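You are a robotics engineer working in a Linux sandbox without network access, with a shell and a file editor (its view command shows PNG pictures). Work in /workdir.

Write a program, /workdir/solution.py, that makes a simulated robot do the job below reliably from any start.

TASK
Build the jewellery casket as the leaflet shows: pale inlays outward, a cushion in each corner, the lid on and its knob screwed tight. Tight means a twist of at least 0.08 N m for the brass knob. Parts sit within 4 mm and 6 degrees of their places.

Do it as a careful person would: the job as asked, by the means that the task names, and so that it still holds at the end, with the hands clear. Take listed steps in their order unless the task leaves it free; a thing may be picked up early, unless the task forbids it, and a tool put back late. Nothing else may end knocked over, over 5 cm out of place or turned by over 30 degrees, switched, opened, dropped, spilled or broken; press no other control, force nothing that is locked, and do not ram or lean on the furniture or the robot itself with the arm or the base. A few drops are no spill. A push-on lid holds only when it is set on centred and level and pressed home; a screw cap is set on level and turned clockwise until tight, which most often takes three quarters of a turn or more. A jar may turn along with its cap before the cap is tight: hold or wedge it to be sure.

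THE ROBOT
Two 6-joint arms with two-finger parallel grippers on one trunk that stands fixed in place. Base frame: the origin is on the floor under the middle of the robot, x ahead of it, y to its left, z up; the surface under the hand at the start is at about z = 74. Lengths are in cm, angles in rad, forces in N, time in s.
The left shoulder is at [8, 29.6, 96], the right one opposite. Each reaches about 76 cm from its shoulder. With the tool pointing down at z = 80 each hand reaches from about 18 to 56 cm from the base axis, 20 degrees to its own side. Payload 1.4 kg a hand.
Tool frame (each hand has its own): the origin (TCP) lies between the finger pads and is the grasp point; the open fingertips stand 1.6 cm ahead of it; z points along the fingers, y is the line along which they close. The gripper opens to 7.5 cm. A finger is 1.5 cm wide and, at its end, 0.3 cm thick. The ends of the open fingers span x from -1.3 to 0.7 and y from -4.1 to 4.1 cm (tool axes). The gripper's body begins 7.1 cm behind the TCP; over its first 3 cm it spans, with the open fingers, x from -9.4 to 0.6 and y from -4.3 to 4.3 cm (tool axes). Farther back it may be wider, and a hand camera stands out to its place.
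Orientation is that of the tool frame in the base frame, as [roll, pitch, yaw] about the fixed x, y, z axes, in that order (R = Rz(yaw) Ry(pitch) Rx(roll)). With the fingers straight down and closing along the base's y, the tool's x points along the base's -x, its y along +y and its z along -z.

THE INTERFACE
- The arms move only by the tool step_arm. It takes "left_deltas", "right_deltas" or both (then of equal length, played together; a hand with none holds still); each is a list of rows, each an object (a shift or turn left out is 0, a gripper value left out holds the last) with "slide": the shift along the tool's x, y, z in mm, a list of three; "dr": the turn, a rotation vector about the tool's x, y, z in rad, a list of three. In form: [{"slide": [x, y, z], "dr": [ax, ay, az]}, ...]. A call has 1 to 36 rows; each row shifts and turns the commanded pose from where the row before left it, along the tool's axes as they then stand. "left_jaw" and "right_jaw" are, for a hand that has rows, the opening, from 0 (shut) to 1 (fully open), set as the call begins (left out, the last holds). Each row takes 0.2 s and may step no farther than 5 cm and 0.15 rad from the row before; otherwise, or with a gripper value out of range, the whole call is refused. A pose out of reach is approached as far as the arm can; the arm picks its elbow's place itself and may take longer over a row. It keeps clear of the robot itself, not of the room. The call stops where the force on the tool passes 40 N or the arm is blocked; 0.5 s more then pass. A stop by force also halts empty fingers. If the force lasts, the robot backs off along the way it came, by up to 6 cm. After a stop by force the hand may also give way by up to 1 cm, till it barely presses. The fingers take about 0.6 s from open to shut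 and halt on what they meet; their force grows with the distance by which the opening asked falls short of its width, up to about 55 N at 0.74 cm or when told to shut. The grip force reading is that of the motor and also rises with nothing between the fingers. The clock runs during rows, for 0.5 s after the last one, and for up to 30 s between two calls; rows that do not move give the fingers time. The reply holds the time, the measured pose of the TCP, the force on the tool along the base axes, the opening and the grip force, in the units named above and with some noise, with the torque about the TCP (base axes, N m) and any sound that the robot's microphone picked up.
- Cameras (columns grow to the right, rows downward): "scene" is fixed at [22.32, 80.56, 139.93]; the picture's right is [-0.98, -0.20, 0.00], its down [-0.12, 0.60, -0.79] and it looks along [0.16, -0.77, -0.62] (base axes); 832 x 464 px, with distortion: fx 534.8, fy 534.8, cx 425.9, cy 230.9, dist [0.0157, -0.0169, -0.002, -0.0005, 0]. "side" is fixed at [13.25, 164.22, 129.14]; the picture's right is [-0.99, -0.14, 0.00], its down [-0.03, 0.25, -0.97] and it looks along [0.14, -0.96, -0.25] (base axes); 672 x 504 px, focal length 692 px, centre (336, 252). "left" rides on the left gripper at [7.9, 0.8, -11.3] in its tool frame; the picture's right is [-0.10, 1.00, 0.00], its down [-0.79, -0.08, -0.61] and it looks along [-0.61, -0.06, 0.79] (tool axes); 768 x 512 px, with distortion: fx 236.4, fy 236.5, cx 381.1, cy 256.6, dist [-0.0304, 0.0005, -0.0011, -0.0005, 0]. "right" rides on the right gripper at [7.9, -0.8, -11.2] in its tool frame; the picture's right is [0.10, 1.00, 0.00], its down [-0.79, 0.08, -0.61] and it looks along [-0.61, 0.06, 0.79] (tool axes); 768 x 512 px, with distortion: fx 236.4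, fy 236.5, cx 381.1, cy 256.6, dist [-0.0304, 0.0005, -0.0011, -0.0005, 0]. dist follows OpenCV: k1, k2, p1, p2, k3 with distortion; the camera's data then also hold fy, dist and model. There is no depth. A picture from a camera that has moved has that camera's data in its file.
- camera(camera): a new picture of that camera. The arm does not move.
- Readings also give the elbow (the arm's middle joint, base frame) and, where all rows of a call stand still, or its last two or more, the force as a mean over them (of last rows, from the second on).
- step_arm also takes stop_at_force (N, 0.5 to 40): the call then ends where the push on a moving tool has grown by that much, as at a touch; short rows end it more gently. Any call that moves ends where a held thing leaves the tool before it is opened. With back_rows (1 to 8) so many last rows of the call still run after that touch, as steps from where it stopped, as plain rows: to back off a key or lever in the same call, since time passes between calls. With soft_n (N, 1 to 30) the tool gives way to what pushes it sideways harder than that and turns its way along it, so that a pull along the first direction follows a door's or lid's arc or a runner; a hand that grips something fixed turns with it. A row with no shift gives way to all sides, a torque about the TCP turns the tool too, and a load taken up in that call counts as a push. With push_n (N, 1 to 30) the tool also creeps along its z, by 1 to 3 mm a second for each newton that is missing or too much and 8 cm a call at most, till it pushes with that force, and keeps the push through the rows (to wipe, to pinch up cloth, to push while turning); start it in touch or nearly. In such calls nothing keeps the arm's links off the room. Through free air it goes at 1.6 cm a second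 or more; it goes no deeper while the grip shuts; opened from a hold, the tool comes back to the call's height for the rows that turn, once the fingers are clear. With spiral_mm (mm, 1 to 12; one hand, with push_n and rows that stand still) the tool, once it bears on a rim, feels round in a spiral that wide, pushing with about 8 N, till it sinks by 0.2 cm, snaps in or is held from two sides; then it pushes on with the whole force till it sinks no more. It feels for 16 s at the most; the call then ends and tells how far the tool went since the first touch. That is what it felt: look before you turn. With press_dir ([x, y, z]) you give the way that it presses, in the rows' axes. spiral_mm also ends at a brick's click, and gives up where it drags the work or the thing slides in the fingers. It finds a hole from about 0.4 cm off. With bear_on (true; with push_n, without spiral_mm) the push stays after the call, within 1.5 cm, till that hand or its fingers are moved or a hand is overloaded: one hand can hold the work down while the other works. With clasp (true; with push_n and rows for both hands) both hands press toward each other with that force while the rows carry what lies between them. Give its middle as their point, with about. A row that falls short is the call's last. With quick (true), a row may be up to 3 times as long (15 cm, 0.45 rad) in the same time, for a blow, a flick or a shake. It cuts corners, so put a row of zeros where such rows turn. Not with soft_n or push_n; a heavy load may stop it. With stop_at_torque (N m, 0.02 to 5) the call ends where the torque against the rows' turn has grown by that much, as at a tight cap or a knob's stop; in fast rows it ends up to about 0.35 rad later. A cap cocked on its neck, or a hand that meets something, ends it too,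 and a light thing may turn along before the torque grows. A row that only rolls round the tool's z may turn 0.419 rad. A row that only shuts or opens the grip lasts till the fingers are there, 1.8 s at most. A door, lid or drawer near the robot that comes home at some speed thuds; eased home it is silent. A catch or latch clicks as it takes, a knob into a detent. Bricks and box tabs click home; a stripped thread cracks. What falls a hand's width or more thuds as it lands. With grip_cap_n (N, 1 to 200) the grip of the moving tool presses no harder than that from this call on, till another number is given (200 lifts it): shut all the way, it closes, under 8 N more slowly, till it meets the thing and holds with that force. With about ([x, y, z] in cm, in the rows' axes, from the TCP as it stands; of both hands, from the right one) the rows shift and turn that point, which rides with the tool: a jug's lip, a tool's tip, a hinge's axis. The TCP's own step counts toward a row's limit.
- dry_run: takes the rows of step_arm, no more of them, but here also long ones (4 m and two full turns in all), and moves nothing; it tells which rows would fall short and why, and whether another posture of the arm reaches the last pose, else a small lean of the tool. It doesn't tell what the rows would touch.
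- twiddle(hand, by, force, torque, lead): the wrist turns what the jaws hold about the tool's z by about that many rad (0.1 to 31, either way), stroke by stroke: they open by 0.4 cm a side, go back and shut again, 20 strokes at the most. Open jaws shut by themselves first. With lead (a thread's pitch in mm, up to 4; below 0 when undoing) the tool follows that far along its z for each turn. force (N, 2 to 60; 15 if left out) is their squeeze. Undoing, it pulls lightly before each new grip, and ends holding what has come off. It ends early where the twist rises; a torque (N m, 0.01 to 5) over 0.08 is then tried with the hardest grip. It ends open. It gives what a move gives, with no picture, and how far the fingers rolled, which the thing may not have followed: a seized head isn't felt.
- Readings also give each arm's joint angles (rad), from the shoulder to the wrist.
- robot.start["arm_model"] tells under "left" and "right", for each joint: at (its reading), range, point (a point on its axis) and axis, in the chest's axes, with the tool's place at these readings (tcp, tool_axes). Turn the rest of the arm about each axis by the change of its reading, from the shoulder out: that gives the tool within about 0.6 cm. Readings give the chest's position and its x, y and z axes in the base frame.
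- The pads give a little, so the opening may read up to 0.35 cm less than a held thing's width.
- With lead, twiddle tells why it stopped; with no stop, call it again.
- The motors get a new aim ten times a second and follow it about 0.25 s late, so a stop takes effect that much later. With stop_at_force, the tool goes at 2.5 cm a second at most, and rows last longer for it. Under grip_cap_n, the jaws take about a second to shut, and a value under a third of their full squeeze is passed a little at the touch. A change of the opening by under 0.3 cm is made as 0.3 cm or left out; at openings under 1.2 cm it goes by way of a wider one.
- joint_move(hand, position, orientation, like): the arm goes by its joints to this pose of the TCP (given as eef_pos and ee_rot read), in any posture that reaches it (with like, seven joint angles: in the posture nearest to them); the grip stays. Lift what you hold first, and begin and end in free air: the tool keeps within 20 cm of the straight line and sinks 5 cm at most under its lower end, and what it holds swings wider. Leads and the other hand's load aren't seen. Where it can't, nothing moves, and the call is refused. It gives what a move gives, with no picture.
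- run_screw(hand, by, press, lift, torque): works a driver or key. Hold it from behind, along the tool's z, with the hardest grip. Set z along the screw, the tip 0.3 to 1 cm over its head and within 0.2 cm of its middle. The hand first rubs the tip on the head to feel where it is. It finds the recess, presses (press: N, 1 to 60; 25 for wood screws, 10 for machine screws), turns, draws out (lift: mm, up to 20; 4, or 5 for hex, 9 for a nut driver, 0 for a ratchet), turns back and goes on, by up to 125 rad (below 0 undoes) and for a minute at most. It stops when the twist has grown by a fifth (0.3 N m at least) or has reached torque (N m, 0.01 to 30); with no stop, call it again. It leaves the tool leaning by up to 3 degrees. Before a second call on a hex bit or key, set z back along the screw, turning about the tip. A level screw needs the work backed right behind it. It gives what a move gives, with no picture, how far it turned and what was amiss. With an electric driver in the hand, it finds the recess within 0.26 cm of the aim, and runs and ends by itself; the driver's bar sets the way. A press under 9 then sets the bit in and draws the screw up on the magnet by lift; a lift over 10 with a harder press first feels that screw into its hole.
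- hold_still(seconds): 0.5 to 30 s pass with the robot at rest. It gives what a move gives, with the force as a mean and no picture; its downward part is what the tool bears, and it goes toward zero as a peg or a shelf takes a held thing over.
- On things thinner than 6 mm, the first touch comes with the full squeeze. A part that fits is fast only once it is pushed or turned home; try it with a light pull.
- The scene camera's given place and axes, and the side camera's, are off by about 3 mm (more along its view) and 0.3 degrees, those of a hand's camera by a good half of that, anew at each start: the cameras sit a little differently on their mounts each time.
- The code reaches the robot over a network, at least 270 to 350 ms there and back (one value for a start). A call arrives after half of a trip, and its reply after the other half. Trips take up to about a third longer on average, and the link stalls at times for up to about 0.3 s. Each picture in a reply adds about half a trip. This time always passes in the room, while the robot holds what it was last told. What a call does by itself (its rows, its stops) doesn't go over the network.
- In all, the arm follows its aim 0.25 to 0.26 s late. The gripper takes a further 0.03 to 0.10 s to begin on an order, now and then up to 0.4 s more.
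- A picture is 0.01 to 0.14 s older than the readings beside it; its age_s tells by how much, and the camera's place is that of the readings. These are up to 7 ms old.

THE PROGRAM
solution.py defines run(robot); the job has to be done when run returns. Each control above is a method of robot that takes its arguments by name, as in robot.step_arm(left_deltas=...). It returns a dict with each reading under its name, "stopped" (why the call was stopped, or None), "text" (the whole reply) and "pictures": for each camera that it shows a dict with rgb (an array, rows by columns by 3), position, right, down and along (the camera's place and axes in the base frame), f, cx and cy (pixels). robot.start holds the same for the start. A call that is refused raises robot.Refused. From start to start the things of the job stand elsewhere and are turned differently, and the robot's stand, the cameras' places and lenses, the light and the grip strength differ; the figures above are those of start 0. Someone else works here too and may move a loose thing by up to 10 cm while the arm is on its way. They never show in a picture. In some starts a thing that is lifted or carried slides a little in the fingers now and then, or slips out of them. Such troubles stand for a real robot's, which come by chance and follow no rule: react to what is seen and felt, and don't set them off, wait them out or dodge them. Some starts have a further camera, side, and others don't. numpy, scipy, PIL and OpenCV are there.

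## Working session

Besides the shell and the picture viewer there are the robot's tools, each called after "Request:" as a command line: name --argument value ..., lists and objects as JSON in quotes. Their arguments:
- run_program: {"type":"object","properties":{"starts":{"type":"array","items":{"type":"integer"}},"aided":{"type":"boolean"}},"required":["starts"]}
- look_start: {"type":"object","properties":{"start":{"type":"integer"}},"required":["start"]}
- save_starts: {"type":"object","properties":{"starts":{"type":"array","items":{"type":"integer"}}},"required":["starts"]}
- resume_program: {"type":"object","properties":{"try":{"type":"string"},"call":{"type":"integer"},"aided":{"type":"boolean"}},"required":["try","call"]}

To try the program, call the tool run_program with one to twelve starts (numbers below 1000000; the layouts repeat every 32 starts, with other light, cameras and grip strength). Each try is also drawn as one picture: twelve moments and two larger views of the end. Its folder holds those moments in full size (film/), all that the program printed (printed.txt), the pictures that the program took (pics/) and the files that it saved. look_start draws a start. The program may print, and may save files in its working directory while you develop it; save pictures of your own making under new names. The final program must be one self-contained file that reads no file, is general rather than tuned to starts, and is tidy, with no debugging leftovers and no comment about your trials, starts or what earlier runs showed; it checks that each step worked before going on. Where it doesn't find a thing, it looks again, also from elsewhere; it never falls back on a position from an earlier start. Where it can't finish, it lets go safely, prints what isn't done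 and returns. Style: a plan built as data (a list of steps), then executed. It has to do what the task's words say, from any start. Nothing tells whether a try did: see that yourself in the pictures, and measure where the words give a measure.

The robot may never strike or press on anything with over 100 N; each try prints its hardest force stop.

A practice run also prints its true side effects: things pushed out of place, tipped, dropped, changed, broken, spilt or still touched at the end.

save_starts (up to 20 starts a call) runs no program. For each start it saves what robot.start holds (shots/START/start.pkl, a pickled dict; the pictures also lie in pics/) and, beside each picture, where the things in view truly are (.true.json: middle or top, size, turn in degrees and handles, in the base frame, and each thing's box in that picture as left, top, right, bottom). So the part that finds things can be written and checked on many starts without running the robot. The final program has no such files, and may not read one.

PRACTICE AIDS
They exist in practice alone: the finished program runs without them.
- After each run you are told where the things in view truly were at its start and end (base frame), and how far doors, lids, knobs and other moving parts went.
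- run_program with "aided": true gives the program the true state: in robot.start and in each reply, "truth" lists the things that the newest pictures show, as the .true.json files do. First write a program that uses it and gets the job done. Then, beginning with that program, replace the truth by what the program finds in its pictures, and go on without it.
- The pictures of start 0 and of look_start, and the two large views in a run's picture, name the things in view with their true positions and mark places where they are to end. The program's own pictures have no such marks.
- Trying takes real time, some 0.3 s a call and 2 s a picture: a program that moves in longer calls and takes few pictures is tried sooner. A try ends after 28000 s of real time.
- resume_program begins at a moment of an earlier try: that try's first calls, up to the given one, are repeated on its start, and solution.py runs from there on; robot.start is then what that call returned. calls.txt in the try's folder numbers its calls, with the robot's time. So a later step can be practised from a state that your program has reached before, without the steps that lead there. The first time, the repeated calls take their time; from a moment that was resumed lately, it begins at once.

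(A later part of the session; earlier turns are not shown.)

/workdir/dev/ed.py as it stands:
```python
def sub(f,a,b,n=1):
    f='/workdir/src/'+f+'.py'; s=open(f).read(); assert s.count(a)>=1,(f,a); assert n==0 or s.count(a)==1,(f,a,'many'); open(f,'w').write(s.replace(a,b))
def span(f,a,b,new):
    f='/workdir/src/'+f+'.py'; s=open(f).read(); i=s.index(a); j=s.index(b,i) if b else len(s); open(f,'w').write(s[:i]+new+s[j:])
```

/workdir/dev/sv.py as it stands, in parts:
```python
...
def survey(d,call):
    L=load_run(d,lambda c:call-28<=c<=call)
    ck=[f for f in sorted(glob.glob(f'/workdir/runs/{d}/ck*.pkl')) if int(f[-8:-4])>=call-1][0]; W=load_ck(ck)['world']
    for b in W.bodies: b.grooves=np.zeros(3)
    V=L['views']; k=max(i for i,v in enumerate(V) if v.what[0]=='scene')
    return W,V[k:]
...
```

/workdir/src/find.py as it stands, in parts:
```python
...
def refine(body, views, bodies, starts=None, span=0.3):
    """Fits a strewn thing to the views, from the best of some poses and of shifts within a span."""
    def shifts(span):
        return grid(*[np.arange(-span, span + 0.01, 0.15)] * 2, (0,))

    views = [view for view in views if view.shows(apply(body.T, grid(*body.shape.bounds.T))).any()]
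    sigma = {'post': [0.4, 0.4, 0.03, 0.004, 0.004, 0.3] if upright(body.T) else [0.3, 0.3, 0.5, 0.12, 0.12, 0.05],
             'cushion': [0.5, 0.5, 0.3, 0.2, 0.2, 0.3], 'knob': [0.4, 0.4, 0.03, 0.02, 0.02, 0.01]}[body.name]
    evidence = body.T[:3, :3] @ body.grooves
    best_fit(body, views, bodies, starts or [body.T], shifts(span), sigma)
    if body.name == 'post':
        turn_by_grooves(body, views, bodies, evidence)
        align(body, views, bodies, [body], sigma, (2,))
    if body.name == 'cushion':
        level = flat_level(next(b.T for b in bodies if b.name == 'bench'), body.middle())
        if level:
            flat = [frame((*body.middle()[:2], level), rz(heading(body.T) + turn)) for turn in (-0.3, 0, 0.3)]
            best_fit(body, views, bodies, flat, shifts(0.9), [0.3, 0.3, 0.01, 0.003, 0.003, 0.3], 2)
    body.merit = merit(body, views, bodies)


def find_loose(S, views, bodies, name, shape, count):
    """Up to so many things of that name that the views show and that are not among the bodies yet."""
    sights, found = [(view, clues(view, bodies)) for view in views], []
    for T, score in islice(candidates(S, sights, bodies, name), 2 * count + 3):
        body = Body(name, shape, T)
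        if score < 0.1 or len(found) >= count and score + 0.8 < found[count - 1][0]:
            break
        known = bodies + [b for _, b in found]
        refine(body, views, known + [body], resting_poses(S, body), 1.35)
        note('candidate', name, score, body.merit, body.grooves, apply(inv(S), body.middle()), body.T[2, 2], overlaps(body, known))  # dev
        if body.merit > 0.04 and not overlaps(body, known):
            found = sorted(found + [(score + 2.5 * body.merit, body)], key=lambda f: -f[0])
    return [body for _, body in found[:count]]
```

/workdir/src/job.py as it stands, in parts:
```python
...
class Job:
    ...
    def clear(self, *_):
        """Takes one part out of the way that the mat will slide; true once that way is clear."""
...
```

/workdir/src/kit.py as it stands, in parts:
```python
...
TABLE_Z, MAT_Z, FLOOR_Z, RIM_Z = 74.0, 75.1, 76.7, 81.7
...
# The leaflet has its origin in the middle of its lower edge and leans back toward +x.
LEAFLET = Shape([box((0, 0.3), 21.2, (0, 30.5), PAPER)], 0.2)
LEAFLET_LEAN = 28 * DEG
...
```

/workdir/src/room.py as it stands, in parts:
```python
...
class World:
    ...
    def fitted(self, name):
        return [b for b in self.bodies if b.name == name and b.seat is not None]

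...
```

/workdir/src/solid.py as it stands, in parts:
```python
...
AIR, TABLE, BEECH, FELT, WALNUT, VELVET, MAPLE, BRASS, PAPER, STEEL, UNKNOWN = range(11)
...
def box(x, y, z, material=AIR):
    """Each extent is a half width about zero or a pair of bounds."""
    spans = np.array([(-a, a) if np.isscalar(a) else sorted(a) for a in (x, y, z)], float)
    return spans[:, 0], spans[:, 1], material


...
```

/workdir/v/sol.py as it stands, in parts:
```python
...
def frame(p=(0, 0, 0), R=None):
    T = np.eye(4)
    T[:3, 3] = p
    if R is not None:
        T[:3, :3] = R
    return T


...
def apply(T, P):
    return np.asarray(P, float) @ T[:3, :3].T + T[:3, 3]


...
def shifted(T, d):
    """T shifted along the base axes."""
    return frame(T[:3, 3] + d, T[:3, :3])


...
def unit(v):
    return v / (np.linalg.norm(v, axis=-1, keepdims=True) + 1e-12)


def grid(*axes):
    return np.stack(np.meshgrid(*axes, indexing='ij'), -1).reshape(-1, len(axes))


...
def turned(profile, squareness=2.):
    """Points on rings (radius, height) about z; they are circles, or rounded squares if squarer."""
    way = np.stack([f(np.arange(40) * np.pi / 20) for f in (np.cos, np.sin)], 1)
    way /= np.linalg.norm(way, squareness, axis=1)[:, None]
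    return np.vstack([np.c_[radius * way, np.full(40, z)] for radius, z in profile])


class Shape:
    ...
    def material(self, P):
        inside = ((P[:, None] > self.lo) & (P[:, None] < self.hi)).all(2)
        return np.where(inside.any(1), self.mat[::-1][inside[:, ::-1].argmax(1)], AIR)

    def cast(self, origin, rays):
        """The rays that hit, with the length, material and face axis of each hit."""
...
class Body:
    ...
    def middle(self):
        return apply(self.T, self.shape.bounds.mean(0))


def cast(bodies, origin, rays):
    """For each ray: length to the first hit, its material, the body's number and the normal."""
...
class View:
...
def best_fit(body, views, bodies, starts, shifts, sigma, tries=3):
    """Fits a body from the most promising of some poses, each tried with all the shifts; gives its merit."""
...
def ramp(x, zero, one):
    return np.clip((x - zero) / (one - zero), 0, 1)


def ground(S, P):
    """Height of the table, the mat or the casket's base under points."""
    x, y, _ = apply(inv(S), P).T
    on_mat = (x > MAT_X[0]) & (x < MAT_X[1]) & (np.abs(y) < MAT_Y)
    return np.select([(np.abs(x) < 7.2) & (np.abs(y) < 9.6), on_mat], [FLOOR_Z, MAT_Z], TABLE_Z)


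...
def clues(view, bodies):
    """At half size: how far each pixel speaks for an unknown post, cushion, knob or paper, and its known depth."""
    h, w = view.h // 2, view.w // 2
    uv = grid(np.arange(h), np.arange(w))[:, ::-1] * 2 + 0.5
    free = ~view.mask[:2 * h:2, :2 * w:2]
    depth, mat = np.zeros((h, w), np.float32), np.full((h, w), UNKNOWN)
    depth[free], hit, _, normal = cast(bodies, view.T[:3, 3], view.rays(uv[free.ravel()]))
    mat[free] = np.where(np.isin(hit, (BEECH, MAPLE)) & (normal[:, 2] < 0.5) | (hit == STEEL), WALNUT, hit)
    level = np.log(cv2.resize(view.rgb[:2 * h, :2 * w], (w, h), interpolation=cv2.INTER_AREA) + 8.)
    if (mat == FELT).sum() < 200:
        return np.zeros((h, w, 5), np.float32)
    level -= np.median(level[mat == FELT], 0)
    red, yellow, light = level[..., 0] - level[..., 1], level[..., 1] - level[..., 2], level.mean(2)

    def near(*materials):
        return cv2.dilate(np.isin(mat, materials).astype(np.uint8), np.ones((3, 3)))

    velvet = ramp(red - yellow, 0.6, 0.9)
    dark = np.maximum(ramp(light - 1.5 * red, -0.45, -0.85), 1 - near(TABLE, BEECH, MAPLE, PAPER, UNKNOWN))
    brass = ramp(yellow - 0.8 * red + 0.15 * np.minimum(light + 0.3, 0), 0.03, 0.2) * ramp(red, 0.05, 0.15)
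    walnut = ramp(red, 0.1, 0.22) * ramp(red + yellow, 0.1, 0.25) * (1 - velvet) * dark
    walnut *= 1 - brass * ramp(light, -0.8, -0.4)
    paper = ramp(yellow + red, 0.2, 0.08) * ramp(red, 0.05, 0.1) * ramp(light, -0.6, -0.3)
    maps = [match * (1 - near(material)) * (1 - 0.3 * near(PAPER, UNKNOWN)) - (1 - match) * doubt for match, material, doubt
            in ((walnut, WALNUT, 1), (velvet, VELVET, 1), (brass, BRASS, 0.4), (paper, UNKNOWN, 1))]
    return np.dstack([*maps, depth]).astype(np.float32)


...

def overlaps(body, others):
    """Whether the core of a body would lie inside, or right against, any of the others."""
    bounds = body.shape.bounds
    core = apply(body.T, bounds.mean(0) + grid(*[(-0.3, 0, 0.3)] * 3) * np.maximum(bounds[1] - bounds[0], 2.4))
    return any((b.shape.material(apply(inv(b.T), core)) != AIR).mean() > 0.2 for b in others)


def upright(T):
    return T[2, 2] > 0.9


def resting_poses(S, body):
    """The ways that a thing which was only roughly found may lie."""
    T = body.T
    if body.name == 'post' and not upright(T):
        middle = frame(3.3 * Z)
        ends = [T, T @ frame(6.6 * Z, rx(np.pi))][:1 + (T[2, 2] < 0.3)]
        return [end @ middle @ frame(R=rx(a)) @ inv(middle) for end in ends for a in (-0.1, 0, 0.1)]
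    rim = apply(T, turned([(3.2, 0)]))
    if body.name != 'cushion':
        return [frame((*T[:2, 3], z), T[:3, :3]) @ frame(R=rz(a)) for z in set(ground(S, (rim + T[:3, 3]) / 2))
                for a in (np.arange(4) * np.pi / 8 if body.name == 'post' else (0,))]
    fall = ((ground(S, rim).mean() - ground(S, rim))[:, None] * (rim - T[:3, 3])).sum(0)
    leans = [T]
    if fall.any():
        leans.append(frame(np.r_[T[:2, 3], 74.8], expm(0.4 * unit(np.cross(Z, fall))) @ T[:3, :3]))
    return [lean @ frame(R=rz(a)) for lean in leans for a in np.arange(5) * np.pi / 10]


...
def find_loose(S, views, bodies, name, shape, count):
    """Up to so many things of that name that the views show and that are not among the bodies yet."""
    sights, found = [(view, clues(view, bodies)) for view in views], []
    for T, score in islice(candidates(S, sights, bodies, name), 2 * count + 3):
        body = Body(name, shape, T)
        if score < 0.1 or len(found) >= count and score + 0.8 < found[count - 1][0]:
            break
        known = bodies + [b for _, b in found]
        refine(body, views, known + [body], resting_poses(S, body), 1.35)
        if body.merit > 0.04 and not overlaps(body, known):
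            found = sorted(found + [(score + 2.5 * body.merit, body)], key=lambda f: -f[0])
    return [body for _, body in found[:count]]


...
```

```bash
cd /workdir/dev; python - <<'EOF'
from ed import *
sub('kit','box((0, 0.3), 21.2','box((0, 2), 21.2')
sub('find','''    maps = [match''','''    # Walnut may gleam, so what is darker than the table or the paper behind it is no sign against a post.
    bare = np.maximum(ramp(light, 0.05, 0.4), 1 - near(TABLE, PAPER))
    maps = [match''')
sub('find','(walnut, WALNUT, 1)','(walnut, WALNUT, bare)')
sub('find','''def upright(T)''','''def grounded(S, body):
    """Whether a body neither floats nor is sunk into the ground."""
    P = apply(body.T, body.shape.P)
    return abs((P[:, 2] - ground(S, P)).min()) < 0.9 or abs(P[:, 2].min() - TABLE_Z) < 0.6


def upright(T)''')
sub('find','if body.merit > 0.04 and not overlaps','if body.merit > 0.04 and grounded(S, body) and not overlaps')
sub('find','body.T[2, 2], overlaps(body, known))','body.T[2, 2], grounded(S, body), overlaps(body, known))')
EOF
cat > sv2.py <<'EOF'
from sv import *
import kit
for a in sys.argv[1:]:
    d,call=a.split(':'); W,V=survey(d if '_' in d else '031_start'+d,int(call)); name=os.environ.get('NAME','post')
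    B=[b for b in W.bodies if b.name!=name or b.seat is not None]; n=STREWN[name]-len(W.fitted(name)); NOTES.clear(); t=time.time()
    F=find_loose(W.S,V,B,name,KINDS[name].shape,n); print(a,len(V),'views',n,'wanted',len(F),'found %.0fs'%(time.time()-t))
    for c,x,k in NOTES:
        if x[0]=='candidate' and (x[6]<.99 or x[3]<.3): print('   %.2f %.2f'%x[2:4],x[5].round(1),'%.2f'%x[6],x[7],x[8],'TAKEN'*any(np.linalg.norm(apply(inv(W.S),b.middle())-x[5])<.01 for b in F))
EOF
(python sv2.py 2025:32 2025:69 2025:140 2025:177 2025:219 2025:378 > /tmp/a.txt & python sv2.py 2022:31 2022:71 2037:32 2037:198 2043:32 2043:176 2043:266 2023:32 2023:262 >/tmp/b.txt; wait); cat /tmp/a.txt /tmp/b.txt
```

```text
2025:32 9 views 4 wanted 4 found 15s
   0.32 0.15 [ 17.1 -13.4  76.2] -0.03 False True 
   0.21 -0.06 [13.2  6.  74.9] -0.00 True True 
   0.21 -0.04 [16.9 -8.1 77.1] 1.00 True True 
   0.20 -0.03 [13.6 14.7 74.8] -0.03 True False 
   0.19 -0.13 [-21.  -34.9  77.1] 1.00 True False 
   0.15 0.28 [ 10.1 -19.5  76. ] 0.02 True False TAKEN
   0.12 0.28 [ 10.  -29.7  76.2] 0.02 True False 
   0.11 0.21 [ 10.6 -22.9  75.4] -0.08 True True 
2025:69 9 views 4 wanted 3 found 16s
   0.46 0.15 [ 16.9 -12.   76.4] 0.00 False True 
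   0.32 -0.07 [13.2 14.7 75. ] -0.03 True True 
   0.30 -0.36 [-24.7 -20.4  76.1] 0.49 True False 
   0.27 -0.30 [-24.9 -15.   76.4] 0.51 True False 
   0.21 -0.08 [-20.7 -34.3  74.7] -0.06 True True 
   0.21 -0.23 [  5.6 -37.3  77.1] 1.00 True False 
   0.19 -0.10 [17.3 -8.4 77.1] 1.00 True True 
   0.16 -0.26 [-24.8 -22.6  76.4] 0.46 True False 
2025:140 9 views 3 wanted 3 found 11s
   0.37 -0.30 [-22.4 -48.7  76.4] 0.50 True False 
   0.33 0.06 [ 16.8 -11.8  76.4] 0.03 False True 
   0.32 0.06 [13.9 14.7 75.4] 0.09 True False TAKEN
   0.20 -0.34 [-25.1 -44.7  76.4] 0.50 True False 
   0.19 -0.01 [ 21.6 -20.8  77.1] 1.00 True False 
   0.14 0.17 [ 10.8 -31.4  75.8] -0.00 True True 
   0.13 -0.09 [17.2 -8.4 77.1] 1.00 True True 
2025:177 9 views 3 wanted 3 found 15s
   0.38 0.22 [ 17.2 -12.9  76.1] 0.05 False True 
   0.28 0.07 [ 16.9 -11.   76.4] 0.09 False True 
   0.28 0.04 [13.5 14.7 75.1] -0.02 True False TAKEN
   0.22 -0.15 [-21.2 -35.   77.1] 1.00 True False 
   0.14 0.25 [ 10.7 -31.2  75.3] -0.11 True True 
   0.13 -0.08 [-20.8 -36.3  74.5] -0.08 False True 
   0.12 -0.04 [ 10.2 -19.3  75.9] -0.02 True False 
2025:219 9 views 3 wanted 2 found 14s
   0.44 0.15 [ 16.9 -11.7  76.4] 0.00 False True 
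   0.34 -0.35 [-24.7 -22.   76.2] 0.49 True False 
   0.31 -0.25 [-24.8 -16.2  76.5] 0.51 True False 
   0.29 -0.08 [13.  15.5 74.7] 0.03 True False 
   0.24 0.15 [ 16.9 -13.4  76.3] -0.02 False True 
   0.22 -0.01 [-20.7 -34.2  74.5] -0.06 True True 
   0.20 -0.31 [-25.1 -23.2  76.2] 0.47 True False 
2025:378 9 views 1 wanted 0 found 6s
   0.38 -0.33 [-22.7 -47.4  76.4] 0.50 True False 
   0.34 0.06 [ 16.8 -11.7  76.4] 0.02 False True 
   0.33 0.01 [14.4 14.9 75.1] -0.03 True False 
   0.22 -0.35 [-23.5 -45.9  76.4] 0.50 True False 
   0.20 -0.03 [ 21.9 -20.7  77.1] 1.00 True False 
2022:31 9 views 4 wanted 4 found 10s
   0.52 0.38 [14.6 -8.9 75.2] 0.07 True False TAKEN
2022:71 8 views 4 wanted 4 found 10s
   0.49 0.28 [14.6 -8.9 75.3] 0.10 True False TAKEN
   0.45 -0.14 [ 16.9 -11.1  76.6] 0.53 True True 
2037:32 9 views 4 wanted 4 found 9s
   0.52 0.29 [14.9 12.1 74.9] -0.00 True False TAKEN
2037:198 9 views 3 wanted 3 found 7s
   0.46 0.48 [-10.8 -17.3  76. ] 0.00 True False TAKEN
2043:32 9 views 4 wanted 4 found 9s
   0.41 0.45 [  2.6 -38.7  74.9] -0.01 True False TAKEN
2043:176 9 views 1 wanted 1 found 9s
   0.29 0.11 [  2.2 -38.   75.4] -0.07 True False TAKEN
   0.24 0.24 [ 18.8 -12.2  76.1] -0.01 False True 
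   0.21 -0.06 [-22.8 -27.5  76.4] 0.43 True True 
   0.20 0.02 [  6.  -37.2  74.7] -0.04 True True 
   0.17 -0.05 [  0.3 -37.4  74.4] -0.09 False True Traceback (most recent call last):
  File "/workdir/dev/sv2.py", line 4, in <module>
    d,call=a.split(':'); W,V=survey(d if '_' in d else '031_start'+d,int(call)); name=os.environ.get('NAME','post')
                             ~~~~~~^^^^^^^^^^^^^^^^^^^^^^^^^^^^^^^^^^^^^^^^^^^^
  File "/workdir/dev/sv.py", line 5, in survey
    ck=[f for f in sorted(glob.glob(f'/workdir/runs/{d}/ck*.pkl')) if int(f[-8:-4])>=call-1][0]; W=load_ck(ck)['world']
       ~~~~~~~~~~~~~~~~~~~~~~~~~~~~~~~~~~~~~~~~~~~~~~~~~~~~~~~~~~~~~~~~~~~~~~~~~~~~~~~~~~~~~^^^
IndexError: list index out of range
```

```bash
cd /workdir/dev; python - <<'EOF'
from ed import *
span('find','def overlaps','def grounded','''def overlaps(body, others):
    """Whether the core of a body would lie inside, right against or under any of the others."""
    bounds = body.shape.bounds
    core = apply(body.T, bounds.mean(0) + grid(*[(-0.3, 0, 0.3)] * 3) * np.maximum(bounds[1] - bounds[0], 2.4))
    inside = any((b.shape.material(apply(inv(b.T), core)) != AIR).mean() > 0.2 for b in others)
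    return inside or cast(others, body.middle(), Z[None])[0][0] < 2


''')
span('find',"        middle = frame(3.3 * Z)\n","    rim = apply(T, turned",'''        along, middle = unit(T[:3, 2] * (1, 1, 0)), body.middle()
        beyond_mat = apply(inv(S), middle)[0] > MAT_X[1]
        poses = [frame(middle, rz(np.arctan2(way[1], way[0]) + yaw) @ ry(np.pi / 2 - lift)) @ frame(-POST_TALL / 2 * Z)
                 for way in (along, -along) for yaw in (-0.1, 0, 0.1)
                 for lift in (0, 0.15, 0.35, 0.6)[:4 if beyond_mat and way[0] > 0.5 else 2]]
        return [T] + [shifted(T, (ground(S, P) - P[:, 2]).max() * Z) for T in poses for P in [apply(T, POST.P)]]
''')
sub('find','2 * count + 3','2 * count + 7')
EOF
sed -i 's/if int(f\[-8:-4\])>=call-1\]\[0\]/if int(f[-8:-4])>=call-30][0]/' sv.py
(python sv2.py 2025:32 2025:69 2025:140 2025:177 2025:219 2025:378 > /tmp/a.txt & python sv2.py 2022:31 2022:71 2037:32 2037:198 2043:32 2043:176 2043:266 2023:32 2023:262 >/tmp/b.txt; wait); cat /tmp/a.txt /tmp/b.txt | grep -vE "^   [0-9.]+ -0"
```

```text
2025:32 9 views 4 wanted 3 found 20s
   0.32 0.13 [ 16.9 -12.4  76.3] 0.06 False True 
   0.20 0.01 [14.4 14.9 75.5] 0.08 True False 
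   0.15 0.28 [ 10.1 -19.5  76. ] 0.02 True True 
   0.12 0.22 [ 10.7 -30.7  75.7] -0.01 True True 
   0.11 0.19 [ 10.6 -22.9  75.4] -0.09 True True 
   0.10 0.04 [18.3  0.3 77.1] 1.00 True True 
2025:69 9 views 4 wanted 4 found 28s
   0.46 0.14 [ 16.9 -13.4  76.3] -0.04 False True 
   0.32 0.14 [14.1 14.2 76.3] 0.47 True False TAKEN
   0.16 0.06 [18.3  0.2 77.1] 1.00 True True 
   0.15 0.08 [-22.4  -7.1  75.1] 0.02 True True 
   0.15 0.26 [ 10.3 -19.6  75.9] 0.01 True True 
2025:140 9 views 3 wanted 3 found 16s
   0.32 0.18 [14.  14.2 76.4] 0.39 True False TAKEN
   0.14 0.18 [  9.9 -31.1  76.2] 0.14 True True 
   0.13 0.10 [ 10.  -18.9  76.2] 0.13 True True 
   0.12 0.03 [18.2  0.2 77.1] 1.00 True True 
2025:177 9 views 3 wanted 3 found 13s
   0.38 0.16 [ 17.  -12.3  76.3] 0.06 False True 
   0.28 0.13 [ 17.1 -10.8  76.2] 0.04 False True 
   0.28 0.35 [14.3 14.4 76.1] 0.53 True False TAKEN
2025:219 9 views 3 wanted 2 found 23s
   0.44 0.15 [ 16.9 -11.7  76.4] 0.00 False True 
   0.24 0.15 [ 16.9 -13.4  76.3] -0.02 False True 
   0.13 0.08 [18.3  0.2 77.1] 1.00 True True 
   0.13 0.34 [ 10.7 -30.5  75.6] -0.06 True True 
2025:378 9 views 1 wanted 1 found 13s
   0.34 0.04 [ 17.  -11.8  76. ] 0.26 True True 
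   0.33 0.16 [14.  14.2 76.3] 0.41 True False TAKEN
   0.15 0.12 [ 10.  -19.   76.2] 0.14 True True 
   0.14 0.08 [ 10.1 -31.5  76. ] 0.00 True True 
2022:31 9 views 4 wanted 4 found 11s
   0.52 0.38 [14.6 -8.9 75.2] 0.07 True False TAKEN
2022:71 8 views 4 wanted 4 found 13s
   0.49 0.28 [14.6 -8.9 75.3] 0.10 True False TAKEN
   0.45 0.08 [ 19.1 -11.8  75. ] 0.03 True True 
2037:32 9 views 4 wanted 4 found 10s
   0.52 0.29 [14.9 12.1 74.9] -0.00 True False TAKEN
2037:198 9 views 3 wanted 3 found 8s
   0.46 0.48 [-10.8 -17.3  76. ] 0.00 True False TAKEN
2043:32 9 views 4 wanted 4 found 10s
   0.41 0.34 [  3.8 -38.8  74.8] 0.08 True False TAKEN
2043:176 9 views 1 wanted 1 found 13s
   0.29 0.08 [  2.6 -38.1  75.9] 0.12 True False TAKEN
   0.24 0.11 [ 19.  -13.2  75.9] 0.12 True True 
   0.11 0.05 [ 22.9 -20.5  77.1] 1.00 True False 
2043:266 9 views 1 wanted 1 found 13s
   0.31 0.11 [  2.6 -38.3  75.8] 0.18 True False TAKEN
   0.22 0.10 [ 19.  -13.5  75.9] 0.13 True True 
2023:32 9 views 4 wanted 3 found 19s
   0.43 0.28 [-9.6 -7.9 76. ] -0.00 False False 
   0.14 0.27 [ 20.9 -14.1  76. ] -0.01 False True 
   0.13 0.10 [ 10.  -18.9  76.1] 0.11 True True 
   0.13 0.11 [ 10.  -28.5  76.3] 0.16 True True 
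2023:262 9 views 1 wanted 0 found 17s
   0.42 0.04 [-18.7   0.2  76.3] 0.15 True False 
   0.28 0.21 [ 21.  -15.7  76. ] 0.00 False True 
```

```bash
cd /workdir/dev; python - <<'EOF'
from ed import *
span('find',"        along, middle = unit(T[:3, 2]","    rim = apply(T, turned",'''        along, middle = unit(T[:3, 2] * (1, 1, 0)), body.middle()
        levels = np.unique(ground(S, middle + turned([(1.2, 0)])))
        lifts = (0, 0.15, 0.35, 0.6) if apply(inv(S), middle)[0] > MAT_X[1] else (0,)
        return [T] + [frame((*middle[:2], level + POST_HALF + 2.1 * lift), rz(np.arctan2(way[1], way[0]) + yaw) @ ry(np.pi / 2 - lift))
                      @ frame(-POST_TALL / 2 * Z) for level, way, yaw, lift in product(levels, (along, -along), (-0.1, 0, 0.1), lifts)
                      if lift < 0.2 or way[0] > 0.5]
''')
span('find','def grounded','def upright','''def grounded(S, body):
    """Whether a body reaches down to the ground."""
    P = apply(body.T, body.shape.P)
    return (P[:, 2] - ground(S, P)).min() < 0.9


''')
sub('find','best_fit(body, views, bodies, starts or [body.T], shifts(span), sigma)','best_fit(body, views, bodies, starts or [body.T], shifts(span), sigma, 5)')
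EOF
(python sv2.py 2025:32 2025:69 2025:140 2025:177 2025:219 2025:378 > /tmp/a.txt & python sv2.py 2022:31 2022:71 2037:32 2037:198 2043:32 2043:176 2043:266 2023:32 2023:262 >/tmp/b.txt; wait); cat /tmp/a.txt /tmp/b.txt | grep -vE "True $" ; sed -n '/^def resting_poses/,/^def turn_by/p' ../src/find.py
```

```text
2025:32 9 views 4 wanted 3 found 23s
   0.20 -0.02 [14.1 14.8 76.2] 0.58 True False 
   0.19 -0.13 [-21.  -34.9  77.1] 1.00 True False 
2025:69 9 views 4 wanted 4 found 30s
   0.32 0.04 [14.4 14.3 75.9] 0.63 True False 
   0.30 -0.28 [-25.4 -19.1  74.8] -0.00 True False 
   0.27 -0.29 [-23.9 -14.1  74.8] -0.04 True False 
   0.21 -0.23 [  5.6 -37.3  77.1] 1.00 True False 
   0.16 -0.29 [-24.9 -23.2  76.3] 0.49 True False 
   0.15 0.23 [ 10.6 -19.7  75.9] -0.04 True False TAKEN
2025:140 9 views 3 wanted 3 found 11s
   0.37 -0.30 [-22.4 -48.7  76.4] 0.50 True False 
   0.32 0.40 [14.3 14.4 76.1] 0.55 True False TAKEN
2025:177 9 views 3 wanted 3 found 14s
   0.28 0.40 [14.3 14.4 76.1] 0.56 True False TAKEN
2025:219 9 views 3 wanted 2 found 24s
   0.34 -0.29 [-25.4 -20.6  74.9] 0.00 True False 
   0.31 -0.26 [-23.9 -13.7  74.8] -0.06 True False 
   0.29 -0.13 [13.2 15.3 74.9] -0.02 True False 
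   0.20 -0.34 [-25.6 -23.3  74.8] 0.00 True False 
   0.13 -0.32 [-25.2 -45.4  77.1] 1.00 True False 
   0.13 -0.20 [-14.2 -39.3  74.8] -0.03 True False 
2025:378 9 views 1 wanted 1 found 8s
   0.38 -0.32 [-22.1 -48.5  76.4] 0.50 True False 
   0.33 0.34 [14.3 14.4 76. ] 0.55 True False TAKEN
2022:31 9 views 4 wanted 4 found 12s
   0.52 0.38 [14.6 -8.9 75.2] 0.07 True False TAKEN
2022:71 8 views 4 wanted 4 found 14s
   0.49 0.28 [14.6 -8.9 75.3] 0.10 True False TAKEN
2037:32 9 views 4 wanted 4 found 11s
   0.52 0.29 [14.9 12.1 74.9] -0.00 True False TAKEN
2037:198 9 views 3 wanted 3 found 8s
   0.46 0.48 [-10.8 -17.3  76. ] 0.00 True False TAKEN
2043:32 9 views 4 wanted 4 found 11s
   0.41 0.45 [  2.6 -38.7  74.9] -0.01 True False TAKEN
2043:176 9 views 1 wanted 1 found 12s
   0.29 0.26 [  2.6 -38.7  74.9] -0.03 True False TAKEN
   0.20 0.04 [  5.2 -37.3  75.8] -0.06 True False 
2043:266 9 views 1 wanted 1 found 5s
   0.31 0.29 [  2.6 -38.7  74.9] -0.02 True False TAKEN
2023:32 9 views 4 wanted 4 found 12s
   0.43 0.40 [-10.8  -7.4  76. ] 0.00 True False TAKEN
2023:262 9 views 1 wanted 0 found 16s
   0.42 -0.30 [-25.3 -42.8  74.9] 0.00 True False 
   0.42 -0.01 [-18.8   0.3  76.2] 0.03 True False 
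   0.40 -0.28 [-25.4 -37.6  74.6] -0.06 True False 
   0.35 -0.30 [-25.  -34.7  76.3] 0.55 True False 
   0.32 -0.28 [-25.8 -30.6  74.9] 0.04 True False 
   0.28 -0.22 [-25.2 -22.1  77.1] 1.00 True False 
   0.24 -0.29 [-25.3 -45.9  74.8] -0.02 True False 
def resting_poses(S, body):
    """The ways that a thing which was only roughly found may lie."""
    T = body.T
    if body.name == 'post' and not upright(T):
        along, middle = unit(T[:3, 2] * (1, 1, 0)), body.middle()
        levels = np.unique(ground(S, middle + turned([(1.2, 0)])))
        lifts = (0, 0.15, 0.35, 0.6) if apply(inv(S), middle)[0] > MAT_X[1] else (0,)
        return [T] + [frame((*middle[:2], level + POST_HALF + 2.1 * lift), rz(np.arctan2(way[1], way[0]) + yaw) @ ry(np.pi / 2 - lift))
                      @ frame(-POST_TALL / 2 * Z) for level, way, yaw, lift in product(levels, (along, -along), (-0.1, 0, 0.1), lifts)
                      if lift < 0.2 or way[0] > 0.5]
    rim = apply(T, turned([(3.2, 0)]))
    if body.name != 'cushion':
        return [frame((*T[:2, 3], z), T[:3, :3]) @ frame(R=rz(a)) for z in set(ground(S, (rim + T[:3, 3]) / 2))
                for a in (np.arange(4) * np.pi / 8 if body.name == 'post' else (0,))]
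    fall = ((ground(S, rim).mean() - ground(S, rim))[:, None] * (rim - T[:3, 3])).sum(0)
    leans = [T]
    if fall.any():
        leans.append(frame(np.r_[T[:2, 3], 74.8], expm(0.4 * unit(np.cross(Z, fall))) @ T[:3, :3]))
    return [lean @ frame(R=rz(a)) for lean in leans for a in np.arange(5) * np.pi / 10]


def turn_by_grooves(post, views, bodies, evidence):
```

```bash
cd /workdir; wc -l src/*.py; cat solution.py; ls runs | tail -15
```

```text
   194 src/arm.py
    42 src/devtools.py
   285 src/find.py
    98 src/geom.py
   269 src/hand.py
   217 src/job.py
    76 src/kit.py
   287 src/plan.py
    88 src/room.py
   299 src/see.py
   113 src/solid.py
   507 src/work.py
  2475 total
import sys; sys.path.insert(0,'/workdir/src'); from job import *
030_start141
030_start142
030_start153
031_start2016
031_start2017
031_start2018
031_start2020
031_start2022
031_start2023
031_start2025
031_start2026
031_start2027
031_start2037
031_start2040
031_start2043
```

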